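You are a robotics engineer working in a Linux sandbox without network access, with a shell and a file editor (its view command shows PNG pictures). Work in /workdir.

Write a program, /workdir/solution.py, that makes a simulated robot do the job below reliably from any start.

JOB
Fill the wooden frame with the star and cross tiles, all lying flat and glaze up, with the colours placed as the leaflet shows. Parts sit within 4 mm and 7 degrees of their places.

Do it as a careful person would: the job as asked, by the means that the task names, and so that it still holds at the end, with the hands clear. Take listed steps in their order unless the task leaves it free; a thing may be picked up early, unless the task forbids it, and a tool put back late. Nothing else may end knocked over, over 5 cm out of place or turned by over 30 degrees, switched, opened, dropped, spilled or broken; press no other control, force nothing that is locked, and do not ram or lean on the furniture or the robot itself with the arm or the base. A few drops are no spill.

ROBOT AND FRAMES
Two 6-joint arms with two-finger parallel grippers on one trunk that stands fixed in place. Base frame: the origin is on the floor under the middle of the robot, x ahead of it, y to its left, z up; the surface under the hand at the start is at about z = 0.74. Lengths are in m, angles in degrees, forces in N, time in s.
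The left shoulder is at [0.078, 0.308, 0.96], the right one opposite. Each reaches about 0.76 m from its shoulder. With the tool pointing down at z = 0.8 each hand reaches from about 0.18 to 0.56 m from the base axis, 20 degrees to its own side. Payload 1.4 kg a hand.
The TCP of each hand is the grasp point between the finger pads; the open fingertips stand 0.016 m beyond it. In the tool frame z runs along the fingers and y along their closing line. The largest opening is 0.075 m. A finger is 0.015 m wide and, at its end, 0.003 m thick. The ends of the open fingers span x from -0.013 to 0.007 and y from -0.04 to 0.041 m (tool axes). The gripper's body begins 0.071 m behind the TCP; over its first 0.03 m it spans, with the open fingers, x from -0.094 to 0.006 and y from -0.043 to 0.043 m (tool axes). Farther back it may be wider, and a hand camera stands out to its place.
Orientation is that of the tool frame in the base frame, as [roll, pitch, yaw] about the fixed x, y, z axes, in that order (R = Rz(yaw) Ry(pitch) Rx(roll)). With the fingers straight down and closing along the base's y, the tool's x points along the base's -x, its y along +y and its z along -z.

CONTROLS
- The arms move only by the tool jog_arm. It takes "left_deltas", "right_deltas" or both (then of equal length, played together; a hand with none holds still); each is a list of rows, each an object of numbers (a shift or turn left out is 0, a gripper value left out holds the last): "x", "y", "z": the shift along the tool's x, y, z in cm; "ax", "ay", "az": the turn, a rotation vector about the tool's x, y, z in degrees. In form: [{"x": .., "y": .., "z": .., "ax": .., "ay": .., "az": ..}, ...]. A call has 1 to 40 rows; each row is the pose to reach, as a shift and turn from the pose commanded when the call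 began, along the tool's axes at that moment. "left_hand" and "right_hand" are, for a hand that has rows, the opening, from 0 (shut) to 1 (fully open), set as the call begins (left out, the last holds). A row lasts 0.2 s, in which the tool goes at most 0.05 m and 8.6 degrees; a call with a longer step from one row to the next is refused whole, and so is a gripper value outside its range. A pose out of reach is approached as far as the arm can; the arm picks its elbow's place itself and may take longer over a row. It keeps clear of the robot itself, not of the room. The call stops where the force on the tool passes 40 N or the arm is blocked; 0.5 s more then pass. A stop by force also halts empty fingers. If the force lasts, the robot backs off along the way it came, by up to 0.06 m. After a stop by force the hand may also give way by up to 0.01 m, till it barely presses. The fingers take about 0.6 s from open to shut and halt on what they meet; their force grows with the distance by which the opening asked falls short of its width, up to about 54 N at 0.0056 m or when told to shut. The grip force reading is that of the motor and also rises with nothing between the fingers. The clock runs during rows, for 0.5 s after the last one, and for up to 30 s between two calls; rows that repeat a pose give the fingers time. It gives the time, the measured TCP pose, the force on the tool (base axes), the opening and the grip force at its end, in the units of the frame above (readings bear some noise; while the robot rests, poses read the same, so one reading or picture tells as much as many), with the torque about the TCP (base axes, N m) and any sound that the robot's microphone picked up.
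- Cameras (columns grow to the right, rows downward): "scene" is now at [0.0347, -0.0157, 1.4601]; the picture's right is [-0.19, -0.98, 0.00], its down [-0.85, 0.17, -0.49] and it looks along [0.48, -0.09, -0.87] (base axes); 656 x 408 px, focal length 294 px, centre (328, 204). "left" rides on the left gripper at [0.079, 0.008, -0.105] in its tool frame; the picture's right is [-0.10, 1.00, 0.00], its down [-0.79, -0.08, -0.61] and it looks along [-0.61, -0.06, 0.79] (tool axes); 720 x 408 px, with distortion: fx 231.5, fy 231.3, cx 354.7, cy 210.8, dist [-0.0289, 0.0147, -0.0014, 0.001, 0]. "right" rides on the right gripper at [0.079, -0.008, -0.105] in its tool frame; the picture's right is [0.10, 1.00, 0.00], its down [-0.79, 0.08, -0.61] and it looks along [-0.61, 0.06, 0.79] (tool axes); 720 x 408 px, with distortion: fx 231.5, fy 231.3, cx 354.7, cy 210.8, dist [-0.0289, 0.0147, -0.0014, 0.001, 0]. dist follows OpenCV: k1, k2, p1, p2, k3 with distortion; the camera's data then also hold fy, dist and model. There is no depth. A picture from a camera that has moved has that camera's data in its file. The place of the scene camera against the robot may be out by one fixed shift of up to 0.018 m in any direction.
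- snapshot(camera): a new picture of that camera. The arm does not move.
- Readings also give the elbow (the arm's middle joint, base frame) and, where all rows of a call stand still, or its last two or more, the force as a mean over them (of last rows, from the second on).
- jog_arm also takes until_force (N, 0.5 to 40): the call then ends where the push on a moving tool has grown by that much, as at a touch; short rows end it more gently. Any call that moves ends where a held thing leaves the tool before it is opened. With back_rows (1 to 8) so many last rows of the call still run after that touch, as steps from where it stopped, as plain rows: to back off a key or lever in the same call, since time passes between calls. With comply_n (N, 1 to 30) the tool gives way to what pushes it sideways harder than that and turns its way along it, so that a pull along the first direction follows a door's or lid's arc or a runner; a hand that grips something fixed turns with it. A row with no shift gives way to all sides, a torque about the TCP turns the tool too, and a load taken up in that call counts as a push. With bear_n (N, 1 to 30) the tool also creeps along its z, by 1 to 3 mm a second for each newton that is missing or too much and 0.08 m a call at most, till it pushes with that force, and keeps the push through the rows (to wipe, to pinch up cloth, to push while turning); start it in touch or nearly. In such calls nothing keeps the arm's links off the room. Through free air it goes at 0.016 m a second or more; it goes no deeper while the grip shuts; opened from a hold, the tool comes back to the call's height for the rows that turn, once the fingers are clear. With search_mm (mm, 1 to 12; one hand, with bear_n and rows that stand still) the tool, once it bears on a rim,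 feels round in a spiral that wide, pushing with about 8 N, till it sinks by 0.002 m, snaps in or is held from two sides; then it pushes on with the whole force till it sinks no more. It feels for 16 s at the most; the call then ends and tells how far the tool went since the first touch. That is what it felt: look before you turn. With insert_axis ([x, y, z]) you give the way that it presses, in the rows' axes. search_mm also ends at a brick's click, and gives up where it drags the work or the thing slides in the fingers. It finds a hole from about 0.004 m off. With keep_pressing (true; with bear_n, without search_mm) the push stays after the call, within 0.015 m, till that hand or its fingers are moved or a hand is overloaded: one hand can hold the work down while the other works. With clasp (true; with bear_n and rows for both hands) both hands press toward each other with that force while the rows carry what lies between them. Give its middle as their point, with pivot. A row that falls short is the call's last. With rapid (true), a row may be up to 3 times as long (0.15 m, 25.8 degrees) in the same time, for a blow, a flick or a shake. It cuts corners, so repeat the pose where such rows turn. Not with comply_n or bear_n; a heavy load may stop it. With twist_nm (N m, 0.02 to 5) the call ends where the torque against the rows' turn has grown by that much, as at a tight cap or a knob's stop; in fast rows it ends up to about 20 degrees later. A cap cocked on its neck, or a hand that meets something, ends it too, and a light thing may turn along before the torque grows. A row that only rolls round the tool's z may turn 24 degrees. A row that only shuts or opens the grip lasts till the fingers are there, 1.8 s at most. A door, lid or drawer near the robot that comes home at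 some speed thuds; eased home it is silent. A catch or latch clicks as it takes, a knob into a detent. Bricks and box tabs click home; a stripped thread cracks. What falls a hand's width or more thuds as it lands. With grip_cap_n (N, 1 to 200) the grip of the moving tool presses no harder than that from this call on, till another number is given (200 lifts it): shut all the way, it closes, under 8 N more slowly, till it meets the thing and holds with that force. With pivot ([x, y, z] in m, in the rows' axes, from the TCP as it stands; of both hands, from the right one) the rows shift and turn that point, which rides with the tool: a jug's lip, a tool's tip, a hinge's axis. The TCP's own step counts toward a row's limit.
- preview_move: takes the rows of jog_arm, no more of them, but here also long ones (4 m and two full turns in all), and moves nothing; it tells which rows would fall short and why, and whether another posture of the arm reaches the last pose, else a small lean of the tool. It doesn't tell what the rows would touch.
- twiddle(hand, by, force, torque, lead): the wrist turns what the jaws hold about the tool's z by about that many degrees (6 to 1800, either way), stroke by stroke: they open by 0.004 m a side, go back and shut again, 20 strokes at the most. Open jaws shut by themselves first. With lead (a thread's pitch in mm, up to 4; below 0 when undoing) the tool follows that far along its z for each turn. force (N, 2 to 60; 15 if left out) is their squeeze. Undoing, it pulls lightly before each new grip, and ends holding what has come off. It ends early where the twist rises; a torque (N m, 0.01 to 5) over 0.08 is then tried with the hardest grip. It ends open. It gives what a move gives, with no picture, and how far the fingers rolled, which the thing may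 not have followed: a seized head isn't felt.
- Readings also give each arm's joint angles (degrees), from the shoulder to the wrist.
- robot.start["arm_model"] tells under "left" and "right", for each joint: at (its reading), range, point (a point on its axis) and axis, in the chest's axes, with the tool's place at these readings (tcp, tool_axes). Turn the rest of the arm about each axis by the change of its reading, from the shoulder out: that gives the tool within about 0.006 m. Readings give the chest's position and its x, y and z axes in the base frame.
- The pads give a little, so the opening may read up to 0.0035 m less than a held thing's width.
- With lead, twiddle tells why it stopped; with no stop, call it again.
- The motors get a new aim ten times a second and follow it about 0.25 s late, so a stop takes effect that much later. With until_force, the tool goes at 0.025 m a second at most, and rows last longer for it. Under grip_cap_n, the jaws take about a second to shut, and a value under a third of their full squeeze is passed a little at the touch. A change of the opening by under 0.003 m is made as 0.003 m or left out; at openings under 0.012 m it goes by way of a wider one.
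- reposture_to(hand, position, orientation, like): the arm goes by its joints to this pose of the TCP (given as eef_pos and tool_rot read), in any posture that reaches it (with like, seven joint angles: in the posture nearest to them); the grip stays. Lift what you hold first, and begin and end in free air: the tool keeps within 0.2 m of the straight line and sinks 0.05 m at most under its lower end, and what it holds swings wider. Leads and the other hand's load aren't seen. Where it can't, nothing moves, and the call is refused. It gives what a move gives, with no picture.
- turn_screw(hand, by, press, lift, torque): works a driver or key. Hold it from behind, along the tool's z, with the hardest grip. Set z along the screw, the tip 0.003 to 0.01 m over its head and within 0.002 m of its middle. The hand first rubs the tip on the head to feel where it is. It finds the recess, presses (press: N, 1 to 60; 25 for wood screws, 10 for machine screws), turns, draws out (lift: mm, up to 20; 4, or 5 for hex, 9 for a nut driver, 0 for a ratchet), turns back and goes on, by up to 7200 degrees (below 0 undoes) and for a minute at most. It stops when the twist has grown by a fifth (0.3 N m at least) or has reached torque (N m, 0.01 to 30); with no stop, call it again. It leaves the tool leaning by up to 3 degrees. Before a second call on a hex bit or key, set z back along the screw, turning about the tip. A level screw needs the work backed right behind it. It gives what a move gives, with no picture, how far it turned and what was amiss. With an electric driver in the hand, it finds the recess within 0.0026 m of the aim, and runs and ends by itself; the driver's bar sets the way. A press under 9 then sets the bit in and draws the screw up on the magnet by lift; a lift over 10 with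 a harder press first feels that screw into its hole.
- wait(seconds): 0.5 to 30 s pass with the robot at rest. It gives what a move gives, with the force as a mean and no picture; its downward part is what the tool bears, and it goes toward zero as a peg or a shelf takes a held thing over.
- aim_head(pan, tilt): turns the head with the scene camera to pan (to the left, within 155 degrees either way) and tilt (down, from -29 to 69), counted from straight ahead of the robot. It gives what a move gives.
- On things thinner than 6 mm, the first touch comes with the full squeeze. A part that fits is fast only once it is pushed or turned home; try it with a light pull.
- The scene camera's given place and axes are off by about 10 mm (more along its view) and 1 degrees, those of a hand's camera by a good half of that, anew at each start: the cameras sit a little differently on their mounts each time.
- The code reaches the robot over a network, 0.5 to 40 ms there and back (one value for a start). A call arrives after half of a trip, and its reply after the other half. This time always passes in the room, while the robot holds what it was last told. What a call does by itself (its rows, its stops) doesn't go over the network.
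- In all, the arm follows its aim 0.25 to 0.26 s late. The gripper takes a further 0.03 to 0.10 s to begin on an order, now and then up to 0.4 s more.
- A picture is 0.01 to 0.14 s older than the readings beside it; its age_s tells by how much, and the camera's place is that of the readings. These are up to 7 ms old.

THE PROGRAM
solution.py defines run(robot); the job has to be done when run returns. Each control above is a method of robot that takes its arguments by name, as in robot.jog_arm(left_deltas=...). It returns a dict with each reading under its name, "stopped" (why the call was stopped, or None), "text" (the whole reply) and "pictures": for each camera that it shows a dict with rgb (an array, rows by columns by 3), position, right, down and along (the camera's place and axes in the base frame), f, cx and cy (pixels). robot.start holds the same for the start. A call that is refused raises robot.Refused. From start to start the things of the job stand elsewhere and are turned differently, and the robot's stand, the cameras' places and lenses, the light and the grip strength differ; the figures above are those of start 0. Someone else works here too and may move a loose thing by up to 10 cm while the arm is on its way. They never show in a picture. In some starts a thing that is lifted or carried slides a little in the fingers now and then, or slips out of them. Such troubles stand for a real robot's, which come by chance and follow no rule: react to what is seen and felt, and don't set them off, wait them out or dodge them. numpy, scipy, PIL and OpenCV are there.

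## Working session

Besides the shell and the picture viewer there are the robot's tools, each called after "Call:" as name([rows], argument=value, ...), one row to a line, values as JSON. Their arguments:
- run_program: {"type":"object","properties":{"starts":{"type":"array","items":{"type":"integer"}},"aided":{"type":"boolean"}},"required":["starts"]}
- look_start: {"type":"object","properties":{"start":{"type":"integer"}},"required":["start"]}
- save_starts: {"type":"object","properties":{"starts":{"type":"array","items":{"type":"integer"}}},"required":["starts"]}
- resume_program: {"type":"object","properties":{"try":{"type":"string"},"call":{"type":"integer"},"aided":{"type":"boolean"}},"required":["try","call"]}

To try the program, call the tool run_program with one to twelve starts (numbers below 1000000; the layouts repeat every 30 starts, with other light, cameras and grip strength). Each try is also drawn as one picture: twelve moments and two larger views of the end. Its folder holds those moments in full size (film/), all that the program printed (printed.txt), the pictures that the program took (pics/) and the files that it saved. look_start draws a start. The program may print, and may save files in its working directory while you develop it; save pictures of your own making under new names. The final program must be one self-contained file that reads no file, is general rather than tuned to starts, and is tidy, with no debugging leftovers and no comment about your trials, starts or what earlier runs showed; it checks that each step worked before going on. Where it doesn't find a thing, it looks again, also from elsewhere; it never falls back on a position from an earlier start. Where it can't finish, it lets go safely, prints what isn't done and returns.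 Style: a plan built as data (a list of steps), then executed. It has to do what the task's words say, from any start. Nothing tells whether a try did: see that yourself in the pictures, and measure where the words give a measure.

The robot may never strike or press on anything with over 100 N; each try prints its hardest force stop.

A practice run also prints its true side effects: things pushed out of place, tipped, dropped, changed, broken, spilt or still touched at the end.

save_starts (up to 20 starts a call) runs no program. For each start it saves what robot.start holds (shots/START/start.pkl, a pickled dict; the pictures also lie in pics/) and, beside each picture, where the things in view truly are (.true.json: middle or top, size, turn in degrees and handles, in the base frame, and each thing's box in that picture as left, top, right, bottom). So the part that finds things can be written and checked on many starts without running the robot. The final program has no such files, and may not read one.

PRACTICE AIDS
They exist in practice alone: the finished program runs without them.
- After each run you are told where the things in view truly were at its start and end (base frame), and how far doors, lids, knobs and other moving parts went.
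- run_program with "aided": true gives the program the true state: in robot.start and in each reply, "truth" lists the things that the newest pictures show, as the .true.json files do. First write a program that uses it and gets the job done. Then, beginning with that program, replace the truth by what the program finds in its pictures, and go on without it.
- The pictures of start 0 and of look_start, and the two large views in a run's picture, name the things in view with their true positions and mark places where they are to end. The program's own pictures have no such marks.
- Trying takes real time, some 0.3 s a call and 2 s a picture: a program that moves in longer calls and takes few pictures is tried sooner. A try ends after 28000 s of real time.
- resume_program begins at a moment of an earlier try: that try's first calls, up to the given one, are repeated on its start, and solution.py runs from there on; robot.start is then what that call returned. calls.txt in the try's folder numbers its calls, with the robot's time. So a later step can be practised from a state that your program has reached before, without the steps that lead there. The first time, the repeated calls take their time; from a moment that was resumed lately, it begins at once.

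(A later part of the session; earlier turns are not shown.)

```bash
cd /workdir; cat src/a_geometry.py src/b_vision.py
```

```text
"""Lays the star and cross tiles into the wooden frame, in the order and colours of the leaflet.

The arms are soft and their readings are some millimetres off, so every grip and every insertion is steered by
the hand's own camera: edge models of the frame, the tiles and the fingers are fitted to its pictures.
Lengths are in metres and angles in radians; poses are 4 x 4 matrices.
"""
from collections import Counter
from contextlib import suppress
from dataclasses import dataclass, replace
from functools import cache

import cv2
import numpy as np
from numpy.linalg import inv, norm
from scipy.spatial.transform import Rotation

MM = 0.001
DEG = np.pi / 180


# ---------------------------------------------------------------- poses

def rigid(rotation=np.eye(3), shift=(0, 0, 0)):
    pose = np.eye(4)
    pose[:3, :3], pose[:3, 3] = rotation, shift
    return pose


def twist(motion):
    """The pose given by a shift and a rotation vector."""
    motion = np.array(motion, float)
    return rigid(cv2.Rodrigues(motion[3:])[0], motion[:3])


def untwist(pose):
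    return np.r_[pose[:3, 3], Rotation.from_matrix(pose[:3, :3]).as_rotvec()]


def shift(x=0.0, y=0.0, z=0.0):
    return rigid(shift=(x, y, z))


def turn(axis, angle):
    return twist(np.eye(6)[3 + "xyz".index(axis)] * angle)


def planar(x, y, yaw, z=0.0):
    return twist([x, y, z, 0, 0, yaw])


def lifted(pose, by):
    return shift(z=by) @ pose


def heading(pose):
    return np.arctan2(pose[1, 0], pose[0, 0])


def lean(pose):
    return np.arccos(np.clip(pose[2, 2], -1, 1))


def level(pose, z):
    """The same place and heading, but flat and at height z."""
    return planar(pose[0, 3], pose[1, 3], heading(pose), z)


def apply(pose, points):
    return points @ pose[:3, :3].T + pose[:3, 3]


def apart(a, b):
    return norm(a[:2, 3] - b[:2, 3])


def wrap(angle, period=2 * np.pi):
    return (angle + period / 2) % period - period / 2


# ---------------------------------------------------------------- the parts
# Each part has its origin on its lattice point, at the height of the glaze.

TABLE = 0.74
TRAY = TABLE + 6 * MM
FRAME_TOP = TABLE + 35 * MM
THICK, GLAZED = 17 * MM, 11.3 * MM      # a tile's height, and that of its sides above the bevelled foot
RIM = -8 * MM
OUTER, INNER = (82.4 * MM, 114.4 * MM), (64.4 * MM, 96.6 * MM)
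S = 32.1 * MM                           # half the pitch of the pattern
A = S / np.sqrt(2)
B = S - A

# How each material's colour differs from that of what lies about it.
TINT = {"wood": (0.8, -0.55, -0.25), "teal": (-0.82, 0.41, 0.41), "yellow": (0.45, 0.35, -0.8),
        "blue": (-0.55, -0.25, 0.8), "white": (0, 0, 0), "light": (0.58, 0.58, 0.58), "dark": (-0.58, -0.58, -0.58)}
INK = {"yellow": "dark", "white": "dark", "blue": "light"}


def raised(polygon, z=0.0):
    return np.c_[polygon, np.full(len(polygon), z)]


def repeated(points, times):
    return np.array([apply(turn("z", 2 * np.pi * k / times), raised(points)) for k in range(times)])


def fourfold(quarter):
    return np.vstack(repeated(quarter, 4))[:, :2]


def rectangle(x, y):
    return np.array([(-x, -y), (x, -y), (x, y), (-x, y)])


def inset(polygon, by):
    along = np.roll(polygon, -1, 0) - polygon
    after = along[:, ::-1] * [-1, 1] / norm(along, axis=1)[:, None]
    before = np.roll(after, 1, 0)
    return polygon + by * (after + before) / (1 + (after * before).sum(1))[:, None]


def along_lines(starts, ends, spacing, marks=(0, 0, 0, 0)):
    """Edge samples: rows of a point, the edge's direction, the tint on its left, and whether it is a mere crease."""
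    rows = []
    for a, b in zip(np.array(starts, float), np.array(ends, float)):
        count = max(1, round(norm(b - a) / spacing) - 1)
        rows += [np.r_[a + (b - a) * k / (count + 1), (b - a) / norm(b - a), marks] for k in range(1, count + 1)]
    return np.array(rows)


def around(corners, spacing, marks=(0, 0, 0, 0)):
    return along_lines(corners, np.roll(corners, -1, 0), spacing, marks)


OUTLINE = {kind: raised(inset(np.array(polygon), 0.5 * MM)) for kind, polygon in {
    "star": fourfold([(S, 0), (A, B), (A, A), (B, A)]),
    "cross": fourfold([(S, 0), (A, B), (B, B), (B, A)]),
    "half": [(0, S), (0, -S), (B, -A), (B, -B), (A, -B), (S, 0), (A, B), (B, B), (B, A)],
    "corner": [(0, 0), (S, 0), (A, B), (B, B), (B, A), (0, S)],
}.items()}
DIAMONDS = repeated(np.array([(4.6, 0), (11, -2.7), (17, 0), (11, 2.7)]) * MM, 8)     # printed on each star
SYMMETRY = {"star": np.pi / 4, "cross": np.pi / 2, "half": 2 * np.pi, "frame": np.pi}


@dataclass
class Prism:
    outline: np.ndarray     # of its top: anticlockwise, or clockwise for a hollow
    depth: float
    colour: str
    spacing: float          # of its edge samples
    prints: tuple = ()


class Shape:
    """Upright prisms, as edge samples and as a map of heights."""
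    CELL = 0.5 * MM

    def __init__(self, prisms):
        corners = np.vstack([prism.outline[:, :2] for prism in prisms])
        self.origin = corners.min(0) - 2 * MM
        self.map = np.full(((corners.max(0) - self.origin) / self.CELL + 4).astype(int)[::-1], -1, np.float32)
        parts = []
        for owner, prism in enumerate(prisms):
            cells = ((prism.outline[:, :2] - self.origin) / self.CELL * 16).round().astype(np.int32)
            hollow = cv2.contourArea(cells, oriented=True) < 0
            cv2.fillPoly(self.map, [cells], prism.outline[:, 2].max() - hollow * prism.depth, shift=4)
            tint = TINT[prism.colour]
            parts += [(around(prism.outline, prism.spacing, (*tint, 1)), owner, True),
                      (around(prism.outline - [0, 0, prism.depth], 1.3 * prism.spacing, (*tint, 0)), owner, False),
                      *((around(mark, 1.2 * prism.spacing, (*TINT[INK[prism.colour]], 0)), owner, True) for mark in prism.prints)]
        self.map = cv2.erode(self.map, np.ones((3, 3)))
        self.samples = np.vstack([rows for rows, _, _ in parts])
        self.owner, self.upper = (np.concatenate([[part[k]] * len(part[0]) for part in parts]) for k in (1, 2))
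        beyond = self.samples[:, :3] + 3 * MM * np.cross(self.samples[:, 3:6], (0, 0, 1))
        self.samples[:, 9] *= self.heights(beyond)[:, 0] < beyond[:, 2] - 3 * MM
        self.top = self.samples[self.upper]

    def sample(self, layer, points, outside):
        cells = ((points[..., :2] - self.origin) / self.CELL).astype(np.float32)
        return cv2.remap(layer, cells.reshape(len(cells), -1, 2), None, cv2.INTER_NEAREST, borderValue=outside)

    def heights(self, points):
        return self.sample(self.map, points, -1)

    def edges(self, pose, owner=None):
        """The samples (of all prisms or of one) that a camera sees, given the shape's pose in the camera's axes."""
        chosen = slice(None) if owner is None else self.owner == owner
        eye, rows = inv(pose)[:3, 3], self.samples[chosen].copy()
        sight = eye - rows[:, :3]
        rays = rows[:, None, :3] + (sight / np.maximum(sight[:, 2:], MM))[:, None] * np.arange(1, 36)[:, None] * MM
        facing = np.cross(rows[:, 3:6], sight)[:, 2] < 0
        shown = (self.heights(rays) < rays[..., 2]).all(1) & (facing | self.upper[chosen])
        rows[:, 9] *= facing
        return rows[shown]


@dataclass(eq=False)
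class Tile:
    kind: str
    colour: str
    pose: np.ndarray

    def prism(self, spacing, base=np.eye(4)):
        prints = tuple(apply(base @ self.pose, DIAMONDS)) if self.kind == "star" else ()
        return Prism(apply(base @ self.pose, OUTLINE[self.kind]), GLAZED, self.colour, spacing, prints)


@cache
def tile_shape(kind, colour):
    return Shape([Tile(kind, colour, np.eye(4)).prism(2 * MM)])


def frame_prisms(laid, base=np.eye(4)):
    """The frame with its fixed corner pieces and the tiles that lie in it."""
    corners = [Tile("corner", "teal", planar(x, y, k * np.pi / 2)) for k, (x, y) in enumerate(rectangle(2 * S, 3 * S))]
    return [Prism(apply(base, raised(rectangle(*OUTER), RIM)), FRAME_TOP + RIM - TABLE, "wood", 3 * MM),
            Prism(apply(base, raised(rectangle(*INNER), RIM)[::-1]), THICK + RIM - 0.4 * MM, "wood", 3.5 * MM),
            *(corner.prism(2.5 * MM, base) for corner in corners), *(tile.prism(4 * MM, base) for tile in laid)]


EMPTY_FRAME, FIXED_PARTS = Shape(frame_prisms([])), len(frame_prisms([]))


# ---------------------------------------------------------------- pictures

class View:
    """A picture, its camera, and a mask of the pixels that the hand covers."""

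    def __init__(self, picture):
        self.image = np.asarray(picture["rgb"], np.float32)
        self.focus = np.array([picture["f"], picture.get("fy", picture["f"])])
        self.centre = np.array([picture["cx"], picture["cy"]])
        self.distortion = picture.get("dist", np.zeros(5))
        axes = np.transpose([picture["right"], picture["down"], picture["along"]])
        self.pose = rigid(Rotation.from_matrix(axes).as_matrix(), picture["position"])
        self.free = np.ones(self.image.shape[:2], np.float32)

    def project(self, points):
        """Pixels of points that are given in the camera's axes."""
        depth = np.maximum(points[..., 2], 0.01)
        x, y = np.clip(points[..., 0] / depth, -3, 3), np.clip(points[..., 1] / depth, -3, 3)
        k1, k2, p1, p2, k3 = self.distortion
        r2 = x * x + y * y
        k = 1 + r2 * (k1 + r2 * (k2 + r2 * k3))
        bent = [x * k + 2 * p1 * x * y + p2 * (r2 + 2 * x * x), y * k + p1 * (r2 + 2 * y * y) + 2 * p2 * x * y]
        return np.stack(bent, -1) * self.focus + self.centre

    def pixels(self, points):
        return self.project(apply(inv(self.pose), points))

    def colours(self, pixels):
        return cv2.remap(self.image, pixels.astype(np.float32), None, cv2.INTER_CUBIC, borderMode=cv2.BORDER_REPLICATE)

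    def shows(self, pixels):
        return cv2.remap(self.free, pixels.astype(np.float32), None, cv2.INTER_LINEAR) > 0.99

    def cover(self, points, margin):
        """Masks the convex hull of points that are given in the camera's axes."""
        hull = cv2.convexHull(self.project(points).round().astype(np.int32))
        cv2.fillConvexPoly(self.free, hull, 0)
        cv2.polylines(self.free, [hull], True, 0, 2 * margin)


def ground_grid(middle, reach, cell, z):
    """Points of a level plane, indexed by x and y."""
    steps = [np.arange(-r, r + cell / 2, cell) for r in np.broadcast_to(reach, 2)]
    x, y = np.meshgrid(middle[0] + steps[0], middle[1] + steps[1], indexing="ij")
    return np.stack([x, y, np.full_like(x, z)], -1)


def search(view, shape, grid, yaws, count):
    """The best poses of a part lying flat in the grid's plane, by the directions of the edges seen there."""
    cell = grid[1, 0, 0] - grid[0, 0, 0]
    pixels = view.pixels(grid)
    top = cv2.GaussianBlur(view.colours(pixels), (0, 0), 0.8)
    dx, dy = np.gradient(top, axis=(0, 1)) / (cv2.blur(top.mean(2), (9, 9))[..., None] + 25)
    field = ((dx + 1j * dy) ** 2).sum(2) / ((dx * dx + dy * dy).sum(2) + 0.04 ** 2) * view.shows(pixels)
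    field = np.dstack([field.real, field.imag]).astype(np.float32)
    edges = shape.top
    half = int(norm(edges[:, :2], axis=1).max() / cell) + 2
    field = np.pad(field, ((half, half), (half, half), (0, 0)))
    best, best_yaw = np.zeros(grid.shape[:2]), np.zeros(grid.shape[:2])
    for yaw in yaws:
        cells = (apply(turn("z", yaw), edges[:, :3])[:, :2] / cell).round().astype(int) + half
        doubled = 2 * (np.arctan2(edges[:, 4], edges[:, 3]) + yaw + np.pi / 2)
        template = np.zeros((2 * half + 1, 2 * half + 1, 2), np.float32)
        np.add.at(template, tuple(cells.T), np.c_[np.cos(doubled), np.sin(doubled)] / len(edges))
        score = cv2.matchTemplate(field, template, cv2.TM_CCORR)
        best_yaw[score > best], best = yaw, np.maximum(score, best)
    peaks = np.argwhere((best >= cv2.dilate(best, np.ones((7, 7)))) & (best > 0.2))
    peaks = sorted(map(tuple, peaks), key=lambda at: -best[at])[:count]
    return [planar(*grid[at][:2], best_yaw[at], grid[at][2]) for at in peaks]


def all_yaws(kind, step=5 * DEG):
    return np.arange(0, SYMMETRY[kind], step)


def saturate(value, half):
    return value ** 2 / (value ** 2 + half ** 2)


def edge_offsets(view, edges, pixels, along, width):
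    """The three likeliest edges across each sample within width pixels: their offsets and their qualities."""
    steps = np.arange(-width - 1.5, width + 1.6, 0.5)
    line = pixels[:, None] + steps[None, :, None] * (along[:, None, ::-1] * [-1, 1])
    profile = np.maximum(sum(view.colours(line + k * along[:, None]) for k in (-1, 0, 1)) / 3, 0) + 10
    slope = norm(profile[:, 4:] - profile[:, :-4] + profile[:, 3:-1] - profile[:, 1:-3], axis=2)
    before, at, after = slope[:, :-2], slope[:, 1:-1], slope[:, 2:]
    offsets = steps[3:-3] + 0.25 * (before - after) / np.minimum(before - 2 * at + after, -1e-9)
    change = np.log(profile[:, :-6] / profile[:, 6:])
    hue, tint, crease = change - change.mean(2, keepdims=True), edges[:, None, 6:9], edges[:, 9:]
    fitting = np.where(crease, 1 - 0.7 * saturate(norm(hue, axis=2), 0.1), saturate(np.maximum((change * tint).sum(2), 0), 0.04))
    quality = saturate(norm(change, axis=2), 0.12) * np.where(tint.any(2), fitting, 1) * ((at > before) & (at >= after))
    best = np.argsort(-quality, 1)[:, :3]
    quality, offsets = np.take_along_axis(quality, best, 1), np.take_along_axis(offsets, best, 1)
    return np.where(quality > 0, offsets, 0), quality


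@dataclass
class Fit:
    pose: np.ndarray        # of the part, in the camera's axes
    amounts: np.ndarray     # of the free motions
    spread: np.ndarray      # their covariance
    score: float            # mean quality of the edges found, 0 to 1
    seen: float             # share of the samples that is in sight


FINE, WIDE = (4, 2.5, 2), (12, 8, 5, 3, 2, 2)


def fit(view, edges, pose, freedom, widths, start=None):
    """Fits edge samples to the picture, from the part's pose in the camera's axes.

    The columns of freedom are the motions (in the part's axes) that are expected as one standard deviation.
    """
    amounts = np.zeros(freedom.shape[1]) if start is None else start
    for width in widths:
        now = pose @ twist(freedom @ amounts)
        points = apply(now, edges[:, :3])
        pixels = view.project(points)
        shown = view.shows(pixels[None])[0]
        used = shown & ((edges[:, 9] == 0) | (width < 5))
        if (shown & (edges[:, 9] == 0)).sum() < 12:
            return Fit(now, amounts, np.eye(len(amounts)), 0.0, 0.0)
        rows, points, pixels = edges[used], points[used], pixels[used]
        along = view.project(points + 0.1 * MM * rows[:, 3:6] @ now[:3, :3].T) - pixels
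        along /= norm(along, axis=1)[:, None] + 1e-12
        across = along[:, ::-1] * [-1, 1] * view.focus / points[:, 2:]
        pull = np.c_[across, -(across * points[:, :2]).sum(1) / points[:, 2]] @ now[:3, :3]
        jacobian = np.c_[pull, np.cross(rows[:, :3], pull)] @ freedom
        offsets, quality = edge_offsets(view, rows, pixels, along, width)
        step = np.zeros(len(amounts))
        for blur in np.geomspace(width / 2, max(width / 5, 0.7), 5):
            match = quality * np.exp(-0.5 * ((offsets - (jacobian @ step)[:, None]) / blur) ** 2)
            weights = match / (match.sum(1, keepdims=True) + 0.15) / max(blur, 0.8) ** 2
            information = jacobian.T @ (jacobian * weights.sum(1)[:, None]) + np.eye(len(amounts))
            step = np.linalg.solve(information, jacobian.T @ (weights * offsets).sum(1) - amounts)
        amounts = amounts + step
    score = np.average(match.max(1), weights=1 - 0.7 * rows[:, 9])
    return Fit(pose @ twist(freedom @ amounts), amounts, inv(information), score, shown.mean())


def merit(found):
    return found.score * min(1.0, found.seen + 0.4) - 0.002 * found.amounts @ found.amounts


def best_fit(view, edges, pose, freedom, tries, enough=0.75):
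    """The best of several fits that begin at scattered poses."""
    scatter = np.random.default_rng(0).normal(size=(tries, freedom.shape[1]))
    best = fit(view, edges, pose, freedom, FINE)
    for start in [None, *scatter]:
        best = max(best, fit(view, edges, pose, freedom, WIDE, start), key=merit)
        if merit(best) > enough:
            break
    return best


def glaze(view, kind, pose):
    """The colour of a tile at a pose in the camera's axes; None if what is there has no glaze of that kind."""
    def logs(points):
        pixels = view.project(apply(pose, points))[None]
        return np.log(np.maximum(view.colours(pixels)[0], 0) + 5), view.shows(pixels)[0]

    if kind != "star":
        edges = tile_shape(kind, "teal").samples
        colours, shown = logs(edges[:, :3] - 2 * MM * np.cross(edges[:, 3:6], (0, 0, 1)))
        return "teal" if shown.any() and np.percentile(colours[shown] @ [-1, 0.5, 0.5], 70) > 0.33 else None
    spots = DIAMONDS.mean(1)
    (ink, shown), (ground, also) = logs(spots), logs(1.4 * apply(turn("z", np.pi / 8), spots))
    ink, ground = ink[shown & also], ground[shown & also]
    if len(ink) < 3 or abs(contrast := np.median((ink - ground).mean(1))) < 0.06:
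        return None
    return "blue" if contrast > 0 else "yellow" if np.mean((ink + ground) @ [0.5, 0.5, -1]) > 0.25 else "white"


def loose(x=0.0, y=0.0, z=0.0, tilt=0.0, yaw=0.0):
    """Freedom of a part, in millimetres and degrees."""
    return np.diag([x * MM, y * MM, z * MM, tilt * DEG, tilt * DEG, yaw * DEG])
```

```bash
cd /workdir; cat src/c_arm.py src/d_plan.py
```

```text
# ---------------------------------------------------------------- the arms

SHOULDER = {"left": np.array([0.06, 0.3, 0.96]), "right": np.array([0.06, -0.3, 0.96])}
UPPER_ARM, FOREARM, WRIST = 0.264, (0.245, 0.06), 0.074
HAND = np.array([0.044, 0, 0.1663])
DOWN = turn("y", np.pi)
JOINT_LOW = np.array([-120, -80, 34, -83, 20, -112]) * DEG
JOINT_HIGH = np.array([120, 110, 165, 83, 160, 112]) * DEG
FRICTION = np.array([0.42, 1.5, 0.55, 0.52, 0.72, 0.6]) * DEG      # by how much each joint trails its command
FAST, SLOW, CREEP = 36 * MM, 8 * MM, 3 * MM                         # steps from row to row
FULL_OPENING = 75 * MM
FINGERTIP = np.array([0, 0, 14.8 * MM])

# One finger in the tool's axes, y counted from its pad: its sections at the tip, at the knee and at the root.
FINGER = np.array([[(6.14, 2.33, 13.54), (6.14, 0, 13.54), (-6.59, 0, 15.11), (-6.59, 2.3, 15.11)],
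                   [(7.16, 6.51, -14.44), (7.16, 0, -14.44), (-27.1, 0, -14.44), (-27.1, 5, -14.44)],
                   [(7.86, 24.5, -59.0), (7.86, 0, -59.0), (-57.9, 0, -59.0), (-57.9, 10, -59.0)]]) * MM
HAND_BODY = np.vstack([raised(rectangle(8 * MM, 62 * MM), z) for z in (-61 * MM, -90 * MM)])


def fingers(opening):
    return [(FINGER + [0, opening / 2, 0]) * [1, side, 1] for side in (1, -1)]


def finger_edges(opening):
    lines = []
    for tip, knee, root in fingers(opening):
        lines += [(tip[0], knee[0]), (knee[0], (knee[0] + 2 * root[0]) / 3), (tip[2], (knee[2] + root[2]) / 2),
                  (tip[1], tip[2])]
    return along_lines(*zip(*lines), 2 * MM)


def hand_pose(x, y, z, yaw, tilt):
    """The tool pose with the fingertips at x, y, z; with a tilt above 0 they point ahead."""
    return planar(x, y, yaw, z) @ turn("y", -tilt) @ DOWN @ shift(*-FINGERTIP)


def forward(side, q):
    upper = shift(*SHOULDER[side]) @ turn("z", q[0]) @ shift(x=0.02) @ turn("y", q[1]) @ shift(z=UPPER_ARM)
    fore = turn("y", q[2] - np.pi / 2) @ shift(x=FOREARM[0], z=FOREARM[1]) @ turn("y", q[3] - np.pi / 2)
    return upper @ fore @ shift(z=-WRIST) @ turn("x", np.pi / 2 - q[4]) @ turn("z", -q[5]) @ DOWN @ shift(*HAND)


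def backward(side, pose):
    """The joint angles for a tool pose; beyond reach they are those of the straight arm."""
    x, y, z = apply(pose, -HAND) - SHOULDER[side]
    swing = np.arctan2(y, x)
    hand = turn("z", -swing) @ pose @ DOWN
    roll, pitch = np.arcsin(hand[1, 2]), np.arctan2(hand[0, 2], hand[2, 2])
    spin = heading(turn("x", roll) @ turn("y", -pitch) @ hand)
    out, up = np.hypot(x, y) - 0.02 + WRIST * np.sin(pitch), z + WRIST * np.cos(pitch)
    fore = norm(FOREARM)
    span = np.clip(np.hypot(out, up), 0.05, UPPER_ARM + fore - 1e-6)
    shoulder = np.pi / 2 - np.arctan2(up, out) - np.arccos((UPPER_ARM ** 2 + span ** 2 - fore ** 2) / (2 * UPPER_ARM * span))
    elbow = np.pi + np.arctan2(*FOREARM[::-1]) - np.arccos((UPPER_ARM ** 2 + fore ** 2 - span ** 2) / (2 * UPPER_ARM * fore))
    return np.array([swing, shoulder, elbow, np.pi + pitch - shoulder - elbow, np.pi / 2 + roll, -spin])


def joint_room(side, pose):
    """How far the joint that is nearest to its limit keeps from it."""
    q = backward(side, pose)
    return min((q - JOINT_LOW).min(), (JOINT_HIGH - q).min())


def carried(pose, motions):
    """Motions (columns of shift and turn) in the axes that pose maps to."""
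    turns = pose[:3, :3] @ motions[3:]
    return np.vstack([pose[:3, :3] @ motions[:3] + np.cross(pose[:3, 3], turns.T).T, turns])


def between(a, b, step, swing):
    """Poses on the straight way from a to b, with b."""
    motion = untwist(inv(a) @ b)
    count = int(max(norm(motion[:3]) / step, norm(motion[3:]) / swing)) + 1
    return [a @ twist(motion * k / count) for k in range(1, count + 1)]


def paced(side, orders, pace):
    """Tool poses through joint angles, slowing down toward the end: the faster the arm goes, the more it strays."""
    rows, left = [orders[-1]], 0.0
    for earlier in orders[-2::-1]:
        motion = untwist(inv(forward(side, earlier)) @ forward(side, rows[-1]))
        gap = max(norm(motion[:3]), 0.3 * norm(motion[3:]))
        while gap > 0:
            step = min(pace, 0.45 * left + pace / 4)
            step = gap if gap < 1.3 * step else step
            rows.append(rows[-1] + (earlier - rows[-1]) * step / gap)
            gap, left = gap - step, left + step
    return [forward(side, q) for q in rows[-2::-1]]


class Arm:
    """One arm with its camera. It learns its joints' friction and the error of their readings as it works."""

    def __init__(self, robot, side):
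        self.robot, self.side = robot, side
        self.friction = FRICTION
        self.bias = np.zeros(6)                             # the lead that the command needs besides, as for a load
        self.error = np.zeros(6)                            # true joint angles less those read
        self.doubt = np.diag(np.array([0.3, 2, 2, 2.5, 2.5, 0.3]) * DEG) ** 2
        self.mounts = []                                    # the camera's place on the tool, as the robot gives it
        self.camera = None                                  # and as found from the fingers
        self.frame = None                                   # where this arm sees the frame
        self.note(robot.start)
        self.synchronise()

    @property
    def tool(self):
        return forward(self.side, self.joints + self.error)

    def note(self, reply):
        turned = Rotation.from_euler("xyz", reply[self.side + "_tool_rot"], degrees=True)
        self.read = rigid(turned.as_matrix(), reply[self.side + "_eef_pos"])
        self.joints = backward(self.side, self.read)
        self.opening = reply[self.side + "_opening"]

    def synchronise(self):
        """Makes the commanded pose, which rows count from, a known one."""
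        self.aim = self.read
        angles = Rotation.from_matrix(self.aim[:3, :3]).as_euler("xyz", degrees=True)
        self.note(self.robot.reposture_to(hand=self.side, position=self.aim[:3, 3].tolist(), orientation=angles.tolist()))

    def motions(self):
        """The tool's motion, in its own axes, for each joint."""
        q, back = self.joints + self.error, inv(self.tool)
        return np.transpose([untwist(back @ forward(self.side, q + 1e-5 * one)) / 1e-5 for one in np.eye(6)])

    def command(self, poses, opening=None):
        rows = []
        for last, pose in zip([self.aim, *poses], poses):
            rows += between(last, pose, 0.048, 8.4 * DEG)
        for first in range(0, len(rows), 40):
            motions = [untwist(inv(self.aim) @ row) * np.repeat([100, 1 / DEG], 3) for row in rows[first:first + 40]]
            order = {self.side + "_deltas": [dict(zip(("x", "y", "z", "ax", "ay", "az"), m.tolist())) for m in motions]}
            if opening is not None:
                order[self.side + "_hand"] = float(np.clip(opening / FULL_OPENING, 0, 1))
            reply = self.robot.jog_arm(**order)
            self.note(reply)
            self.aim = rows[first:first + 40][-1]
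            if reply["stopped"] or "out of reach" in reply["text"]:
                self.synchronise()
                return False
        return True

    def follow(self, path, pace, opening=None, rest=2, learn=True):
        """Runs through joint angles (as read), each joint's command leading by its friction."""
        start = reached = self.joints
        if pace == FAST:
            self.bias, learn = self.bias / 2, False
        orders, way = [backward(self.side, self.aim)], np.zeros(6)
        hold = np.maximum(self.friction - 0.6 * DEG, 0)
        idle = np.clip(orders[0] - start - self.bias, -hold, hold)
        for q in path:
            moving = abs(q - reached) > 0.03 * DEG
            way = np.where(moving, np.sign(q - reached), way)
            lead = self.bias + np.where(way, way * self.friction, idle)
            if len(orders) == 1 and pace < FAST:
                orders.append(reached + lead)
            reached = np.where(moving, q, reached)
            orders.append(reached + lead)
        done = self.command(paced(self.side, orders, pace) + [forward(self.side, orders[-1])] * rest, opening)
        moved = self.joints - start
        self.doubt = self.doubt + np.diag(np.minimum(abs(moved), 0.2 * DEG) + 0.015 * abs(moved) + 0.03 * DEG) ** 2
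        if done and learn and rest:
            way = np.where(way, way, np.sign(moved) * (abs(moved) > 0.15 * DEG))
            surprise = abs(way) * (orders[-1] - self.joints - self.bias - way * self.friction)
            self.bias = np.clip(self.bias + 0.5 * surprise, -2 * DEG, 2 * DEG)
            self.friction = np.clip(self.friction + 0.06 * way * surprise, 0.6 * FRICTION, 1.5 * FRICTION)
        return done

    def go(self, *goals, pace=FAST, **options):
        """Takes the tool along straight lines through the goals."""
        poses = []
        for last, goal in zip([self.tool, *goals], goals):
            poses += between(last, goal, 0.04, 7.5 * DEG)
        angles = [np.clip(backward(self.side, pose), JOINT_LOW - 3 * DEG, JOINT_HIGH + 2 * DEG) for pose in poses]
        return self.follow([q - self.error for q in angles], pace, **options)

    def nudge(self, goal, point, slack, **options):
        """A small move of a point of the tool, made by as few of the heavy joints as the slack in height allows."""
        here = shift(*apply(self.tool, point))
        wanted = untwist(inv(here) @ goal @ inv(self.tool) @ here)
        motions = carried(inv(here) @ self.tool, self.motions())
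        weights = 1 / np.array([0.2 * MM, 0.2 * MM, slack, 1.2 * DEG, 1.2 * DEG, 0.3 * DEG])
        for joints in ([3, 4, 5], [0, 3, 4, 5], [1, 3, 4, 5], [0, 1, 3, 4, 5], [0, 1, 2, 3, 4, 5]):
            step = np.zeros(6)
            step[joints] = np.linalg.lstsq(motions[:, joints] * weights[:, None], wanted * weights, rcond=None)[0]
            if abs((motions @ step - wanted) * weights).max() < 1:
                break
        return self.follow([self.joints + step], CREEP if norm(wanted[:3]) < 20 * MM else SLOW, **options)

    def haul(self, goal):
        """Moves the tool against a load, keeping the lead that its command has now."""
        lead = backward(self.side, self.aim) - self.joints
        path = [backward(self.side, pose) - self.error + lead for pose in between(self.tool, goal, 0.02, 5 * DEG)]
        self.command([forward(self.side, q) for q in path + path[-1:] * 2])
        self.doubt = self.doubt + np.eye(6) * (0.5 * DEG) ** 2

    def grip(self, opening):
        """Sets the fingers, with the joints at rest."""
        self.follow([self.joints], SLOW, opening, rest=3, learn=False)

    def picture(self):
        view = View(self.robot.snapshot(camera=self.side)["pictures"][self.side])
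        self.mounts.append(untwist(inv(self.read) @ view.pose))
        self.given = twist(np.median(self.mounts, 0))
        self.joints = backward(self.side, view.pose @ inv(self.given))
        return view

    def calibrate(self):
        """Finds the camera's true place on the hand from the fingers' outline; tells whether that worked."""
        freedom, scores = np.diag([4 * MM, 4 * MM, 6 * MM, 0.4 * DEG, 0.4 * DEG, 0.4 * DEG]), []
        for opening in (45 * MM, FULL_OPENING):
            self.grip(opening)
            view = self.picture()
            camera = self.camera if scores else self.given
            found = best_fit(view, finger_edges(self.opening), inv(camera), carried(camera, freedom), 40, 0.85)
            self.camera, freedom = inv(found.pose), freedom @ np.linalg.cholesky(found.spread)
            scores.append(found.score)
        return min(scores) > 0.65

    def look(self):
        view = self.picture()
        view.pose = self.tool @ self.camera
        for finger in fingers(self.opening):
            for part in (finger[:2], finger[1:]):
                view.cover(apply(inv(self.camera), part.reshape(-1, 3)), 2)
        view.cover(apply(inv(self.camera), HAND_BODY), 4)
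        return view

    def freedom(self, pose, own):
        """What a part at this pose may seem to do: its own freedom, and the doubt about the arm."""
        return np.hstack([own, -carried(inv(pose) @ self.tool, self.motions() @ np.linalg.cholesky(self.doubt))])

    def accept(self, view, found):
        """Takes over what a fit tells about the arm, and gives the part's pose."""
        root = np.linalg.cholesky(self.doubt)
        self.error = self.error + root @ found.amounts[-6:]
        self.doubt = root @ found.spread[-6:, -6:] @ root.T
        view.pose = self.tool @ self.camera
        return view.pose @ found.pose


# ---------------------------------------------------------------- choosing grips and places

GRIP_DEPTH = 6 * MM
TILTS = np.arange(0, 41, 5) * DEG
PLATFORM = 0.165        # the hand has to stay ahead of this x
HAND_OUTLINE = np.array([(0.1, 0.03, -0.11), (0.1, -0.03, -0.11), (-0.095, 0.045, -0.09), (-0.095, -0.045, -0.09)])

# Where the fingertips take each kind of tile (x and heading in its axes), its width there, and the grip's drawback.
GRIPS = {"star": [(0, (22.5 + 45 * k) * DEG, 55 * MM, 0) for k in range(8)],
         "cross": [(0, (45 + 90 * k) * DEG, 45 * MM, 0) for k in range(4)],
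         "half": [(15.9 * MM, np.pi / 2, 31 * MM, 0), (15.9 * MM, -np.pi / 2, 31 * MM, 0),
                  (19.5 * MM, 0, 18 * MM, 0.5), (19.5 * MM, np.pi, 18 * MM, 4)]}


def grip_pose(x, yaw, tilt, z=0.0):
    """The tool pose whose pads reach GRIP_DEPTH below z and are centred on x at that height."""
    pose = hand_pose(0, 0, 0, 0, tilt)
    tip, knee = apply(pose, FINGER[0, 1:3]), apply(pose, FINGER[1, 1:3])
    sunk = tip[:, 2].min() + GRIP_DEPTH
    section = tip + (knee - tip) * ((sunk - tip[:, 2]) / (knee - tip)[:, 2])[:, None]
    return planar(x, 0, yaw, z) @ shift(-section[:, 0].mean(), 0, -sunk) @ pose


@cache
def fingertips(opening, margin):
    """Points on the ends of both fingers, grown by a margin."""
    points = []
    for side in (1, -1):
        for share in (0, 0.15, 0.3, 0.5):
            section = (1 - share) * FINGER[0] + share * FINGER[1] + margin * np.array([(1, 1, 0), (1, 0, 0), (-1, 0, 0), (-1, 1, 0)])
            section = (section + [0, opening / 2, 0]) * [1, side, 1]
            points += [section, around(section, 3 * MM)[:, :3]]
    return np.vstack(points)


def headroom(obstacles, pose, opening, margin):
    """How far the fingers can sink from a tool pose before they meet an obstacle."""
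    points = apply(pose, fingertips(round(opening, 3), margin))
    return (points[:, 2] - obstacles.heights(points)[:, 0]).min()


def strain(side, pose):
    """How awkward a tool pose is to work in; infinite where it is out of reach."""
    room = joint_room(side, pose)
    if room < 0 or apply(pose, HAND_OUTLINE)[:, 0].min() < PLATFORM:
        return np.inf
    room = min(room, joint_room(side, lifted(pose, 50 * MM)))
    return np.inf if room < 0 else (12 * DEG / (room + 4 * DEG)) ** 2 + 0.3 * backward(side, pose)[5] ** 2


@dataclass
class Grasp:
    side: str
    pose: np.ndarray        # of the tool, in the tile's axes
    tilt: float
    width: float            # of the tile between the pads
    opening: float          # with which the fingers come down
    cost: float


@cache
def all_grasps(kind):
    return [Grasp(side, grip_pose(x, yaw, tilt), tilt, width, width + 20 * MM, drawback + ((tilt - 8 * DEG) / (25 * DEG)) ** 2)
            for side in SHOULDER for x, yaw, width, drawback in GRIPS[kind] for tilt in TILTS]


def pickups(tile, obstacles):
    """The grasps that reach a tile with the fingers clear of its neighbours."""
    for grasp in all_grasps(tile.kind):
        pose = tile.pose @ grasp.pose
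        cost = grasp.cost + strain(grasp.side, pose)
        for spare, margin, drawback in ((20, 4, 0), (14, 3, 0.5), (9, 2, 2), (6, 1, 6), (4, 0, 12)) if cost < np.inf else ():
            opening = grasp.width + spare * MM
            if min(headroom(obstacles, pose, gap, margin * MM) for gap in (opening, grasp.width + 3 * MM)) > 0:
                yield replace(grasp, opening=opening, cost=cost + drawback)
                break


def insertion(grasp, kind, frame, slot):
    """The cost of setting a tile into a slot with a grasp, and the best of the tile's like turns for that."""
    turned = [slot @ turn("z", spin) for spin in np.arange(0, 6.2, SYMMETRY[kind])]
    costs = [2 * strain(grasp.side, frame @ pose @ grasp.pose) for pose in turned]
    return min(costs) + (grasp.tilt / (18 * DEG)) ** 2, turned[np.argmin(costs)]


def distances(free, cell):
    """How far each cell is from the nearest one that is not free; below 0 within those."""
    outside, inside = (cv2.distanceTransform(np.pad(cells.astype(np.uint8), 1), cv2.DIST_L2, 5) for cells in (free, ~free))
    return (outside - inside)[1:-1, 1:-1] * cell


def leeway(shape, kind, slot):
    """The small shift from its slot at which a tile has the most room to come down."""
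    room = distances(shape.map < RIM - MM, shape.CELL)
    outline = apply(slot, around(OUTLINE[kind], 1.5 * MM)[:, :3])
    shifts = ground_grid((0, 0), 2.5 * MM, 0.25 * MM, 0).reshape(-1, 3)
    tight = np.maximum(3 * MM - shape.sample(room, outline + shifts[:, None], 0), 0)
    return shifts[np.argmin((tight ** 2).mean(1) + 0.03 * (shifts ** 2).sum(1))]


class Cloth:
    """The free part of the table, as the scene camera shows it, in the frame's axes."""
    CELL = 4 * MM

    def __init__(self, view, frame):
        self.frame = frame
        self.grid = ground_grid((0.48, 0), (0.36, 0.68), self.CELL, TABLE)
        pixels = view.pixels(self.grid)
        colours = np.log(np.maximum(cv2.blur(view.colours(pixels), (3, 3)), 0) + 10)
        beside = (abs(apply(inv(frame), self.grid)[..., :2]) - OUTER).max(2)
        colours -= np.median(colours[(beside > 0.01) & (beside < 0.03)], 0)
        shown = view.shows(pixels)
        bare = shown & (colours.std(2) < 0.04) & (colours.mean(2) > -0.7)
        view.cover(apply(inv(view.pose) @ frame, np.vstack([raised(rectangle(*OUTER), z) for z in (0, TABLE - FRAME_TOP)])), 3)
        self.bare, self.bare_without_frame = (distances(cv2.medianBlur(free.astype(np.uint8), 3) > 0, self.CELL)
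                                              for free in (bare, bare | shown & ~view.shows(pixels)))

    def room(self, layer, points):
        cells = ((apply(self.frame, points) - self.grid[0, 0])[:, :2] / self.CELL).round().astype(int)
        return layer[tuple(np.clip(cells, 0, np.array(layer.shape) - 1).T)]


def awkwardness(frame):
    """How far a pose of the frame is from that in which both arms work best."""
    return ((frame[0, 3] - 0.335) / 0.025) ** 2 + (frame[1, 3] / 0.06) ** 2 + ((heading(frame) + 8 * DEG) / (18 * DEG)) ** 2


def drag_path(start, goal):
    """Poses of the frame on its way to a goal; it leaves the gap between the trays before it moves sideways."""
    (dx, dy), swing = goal[:2, 3] - start[:2, 3], heading(goal) - heading(start)
    return [planar(start[0, 3] + dx * t, start[1, 3] + dy * t ** 3, heading(start) + swing * min(1, 1.5 * t), FRAME_TOP)
            for t in (0.35, 0.7, 0.85, 1)]


def work_place(cloth, frame):
    """The handiest pose to which the frame can be slid over bare cloth."""
    rim = around(raised(rectangle(*OUTER)), 15 * MM)[:, :3]

    def cost(goal):
        rooms = [cloth.room(cloth.bare_without_frame, apply(inv(frame) @ pose, rim)).min() for pose in drag_path(frame, goal)]
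        return awkwardness(goal) + (np.maximum(14 * MM - np.array(rooms), 0) ** 2).sum() / (7 * MM) ** 2

    return min((planar(x, frame[1, 3] + y, yaw * DEG, FRAME_TOP) for x in np.arange(0.32, 0.43, 0.015)
                for y in np.arange(-0.14, 0.141, 0.01) for yaw in (-16, -8, 0, 8)), key=cost)
```

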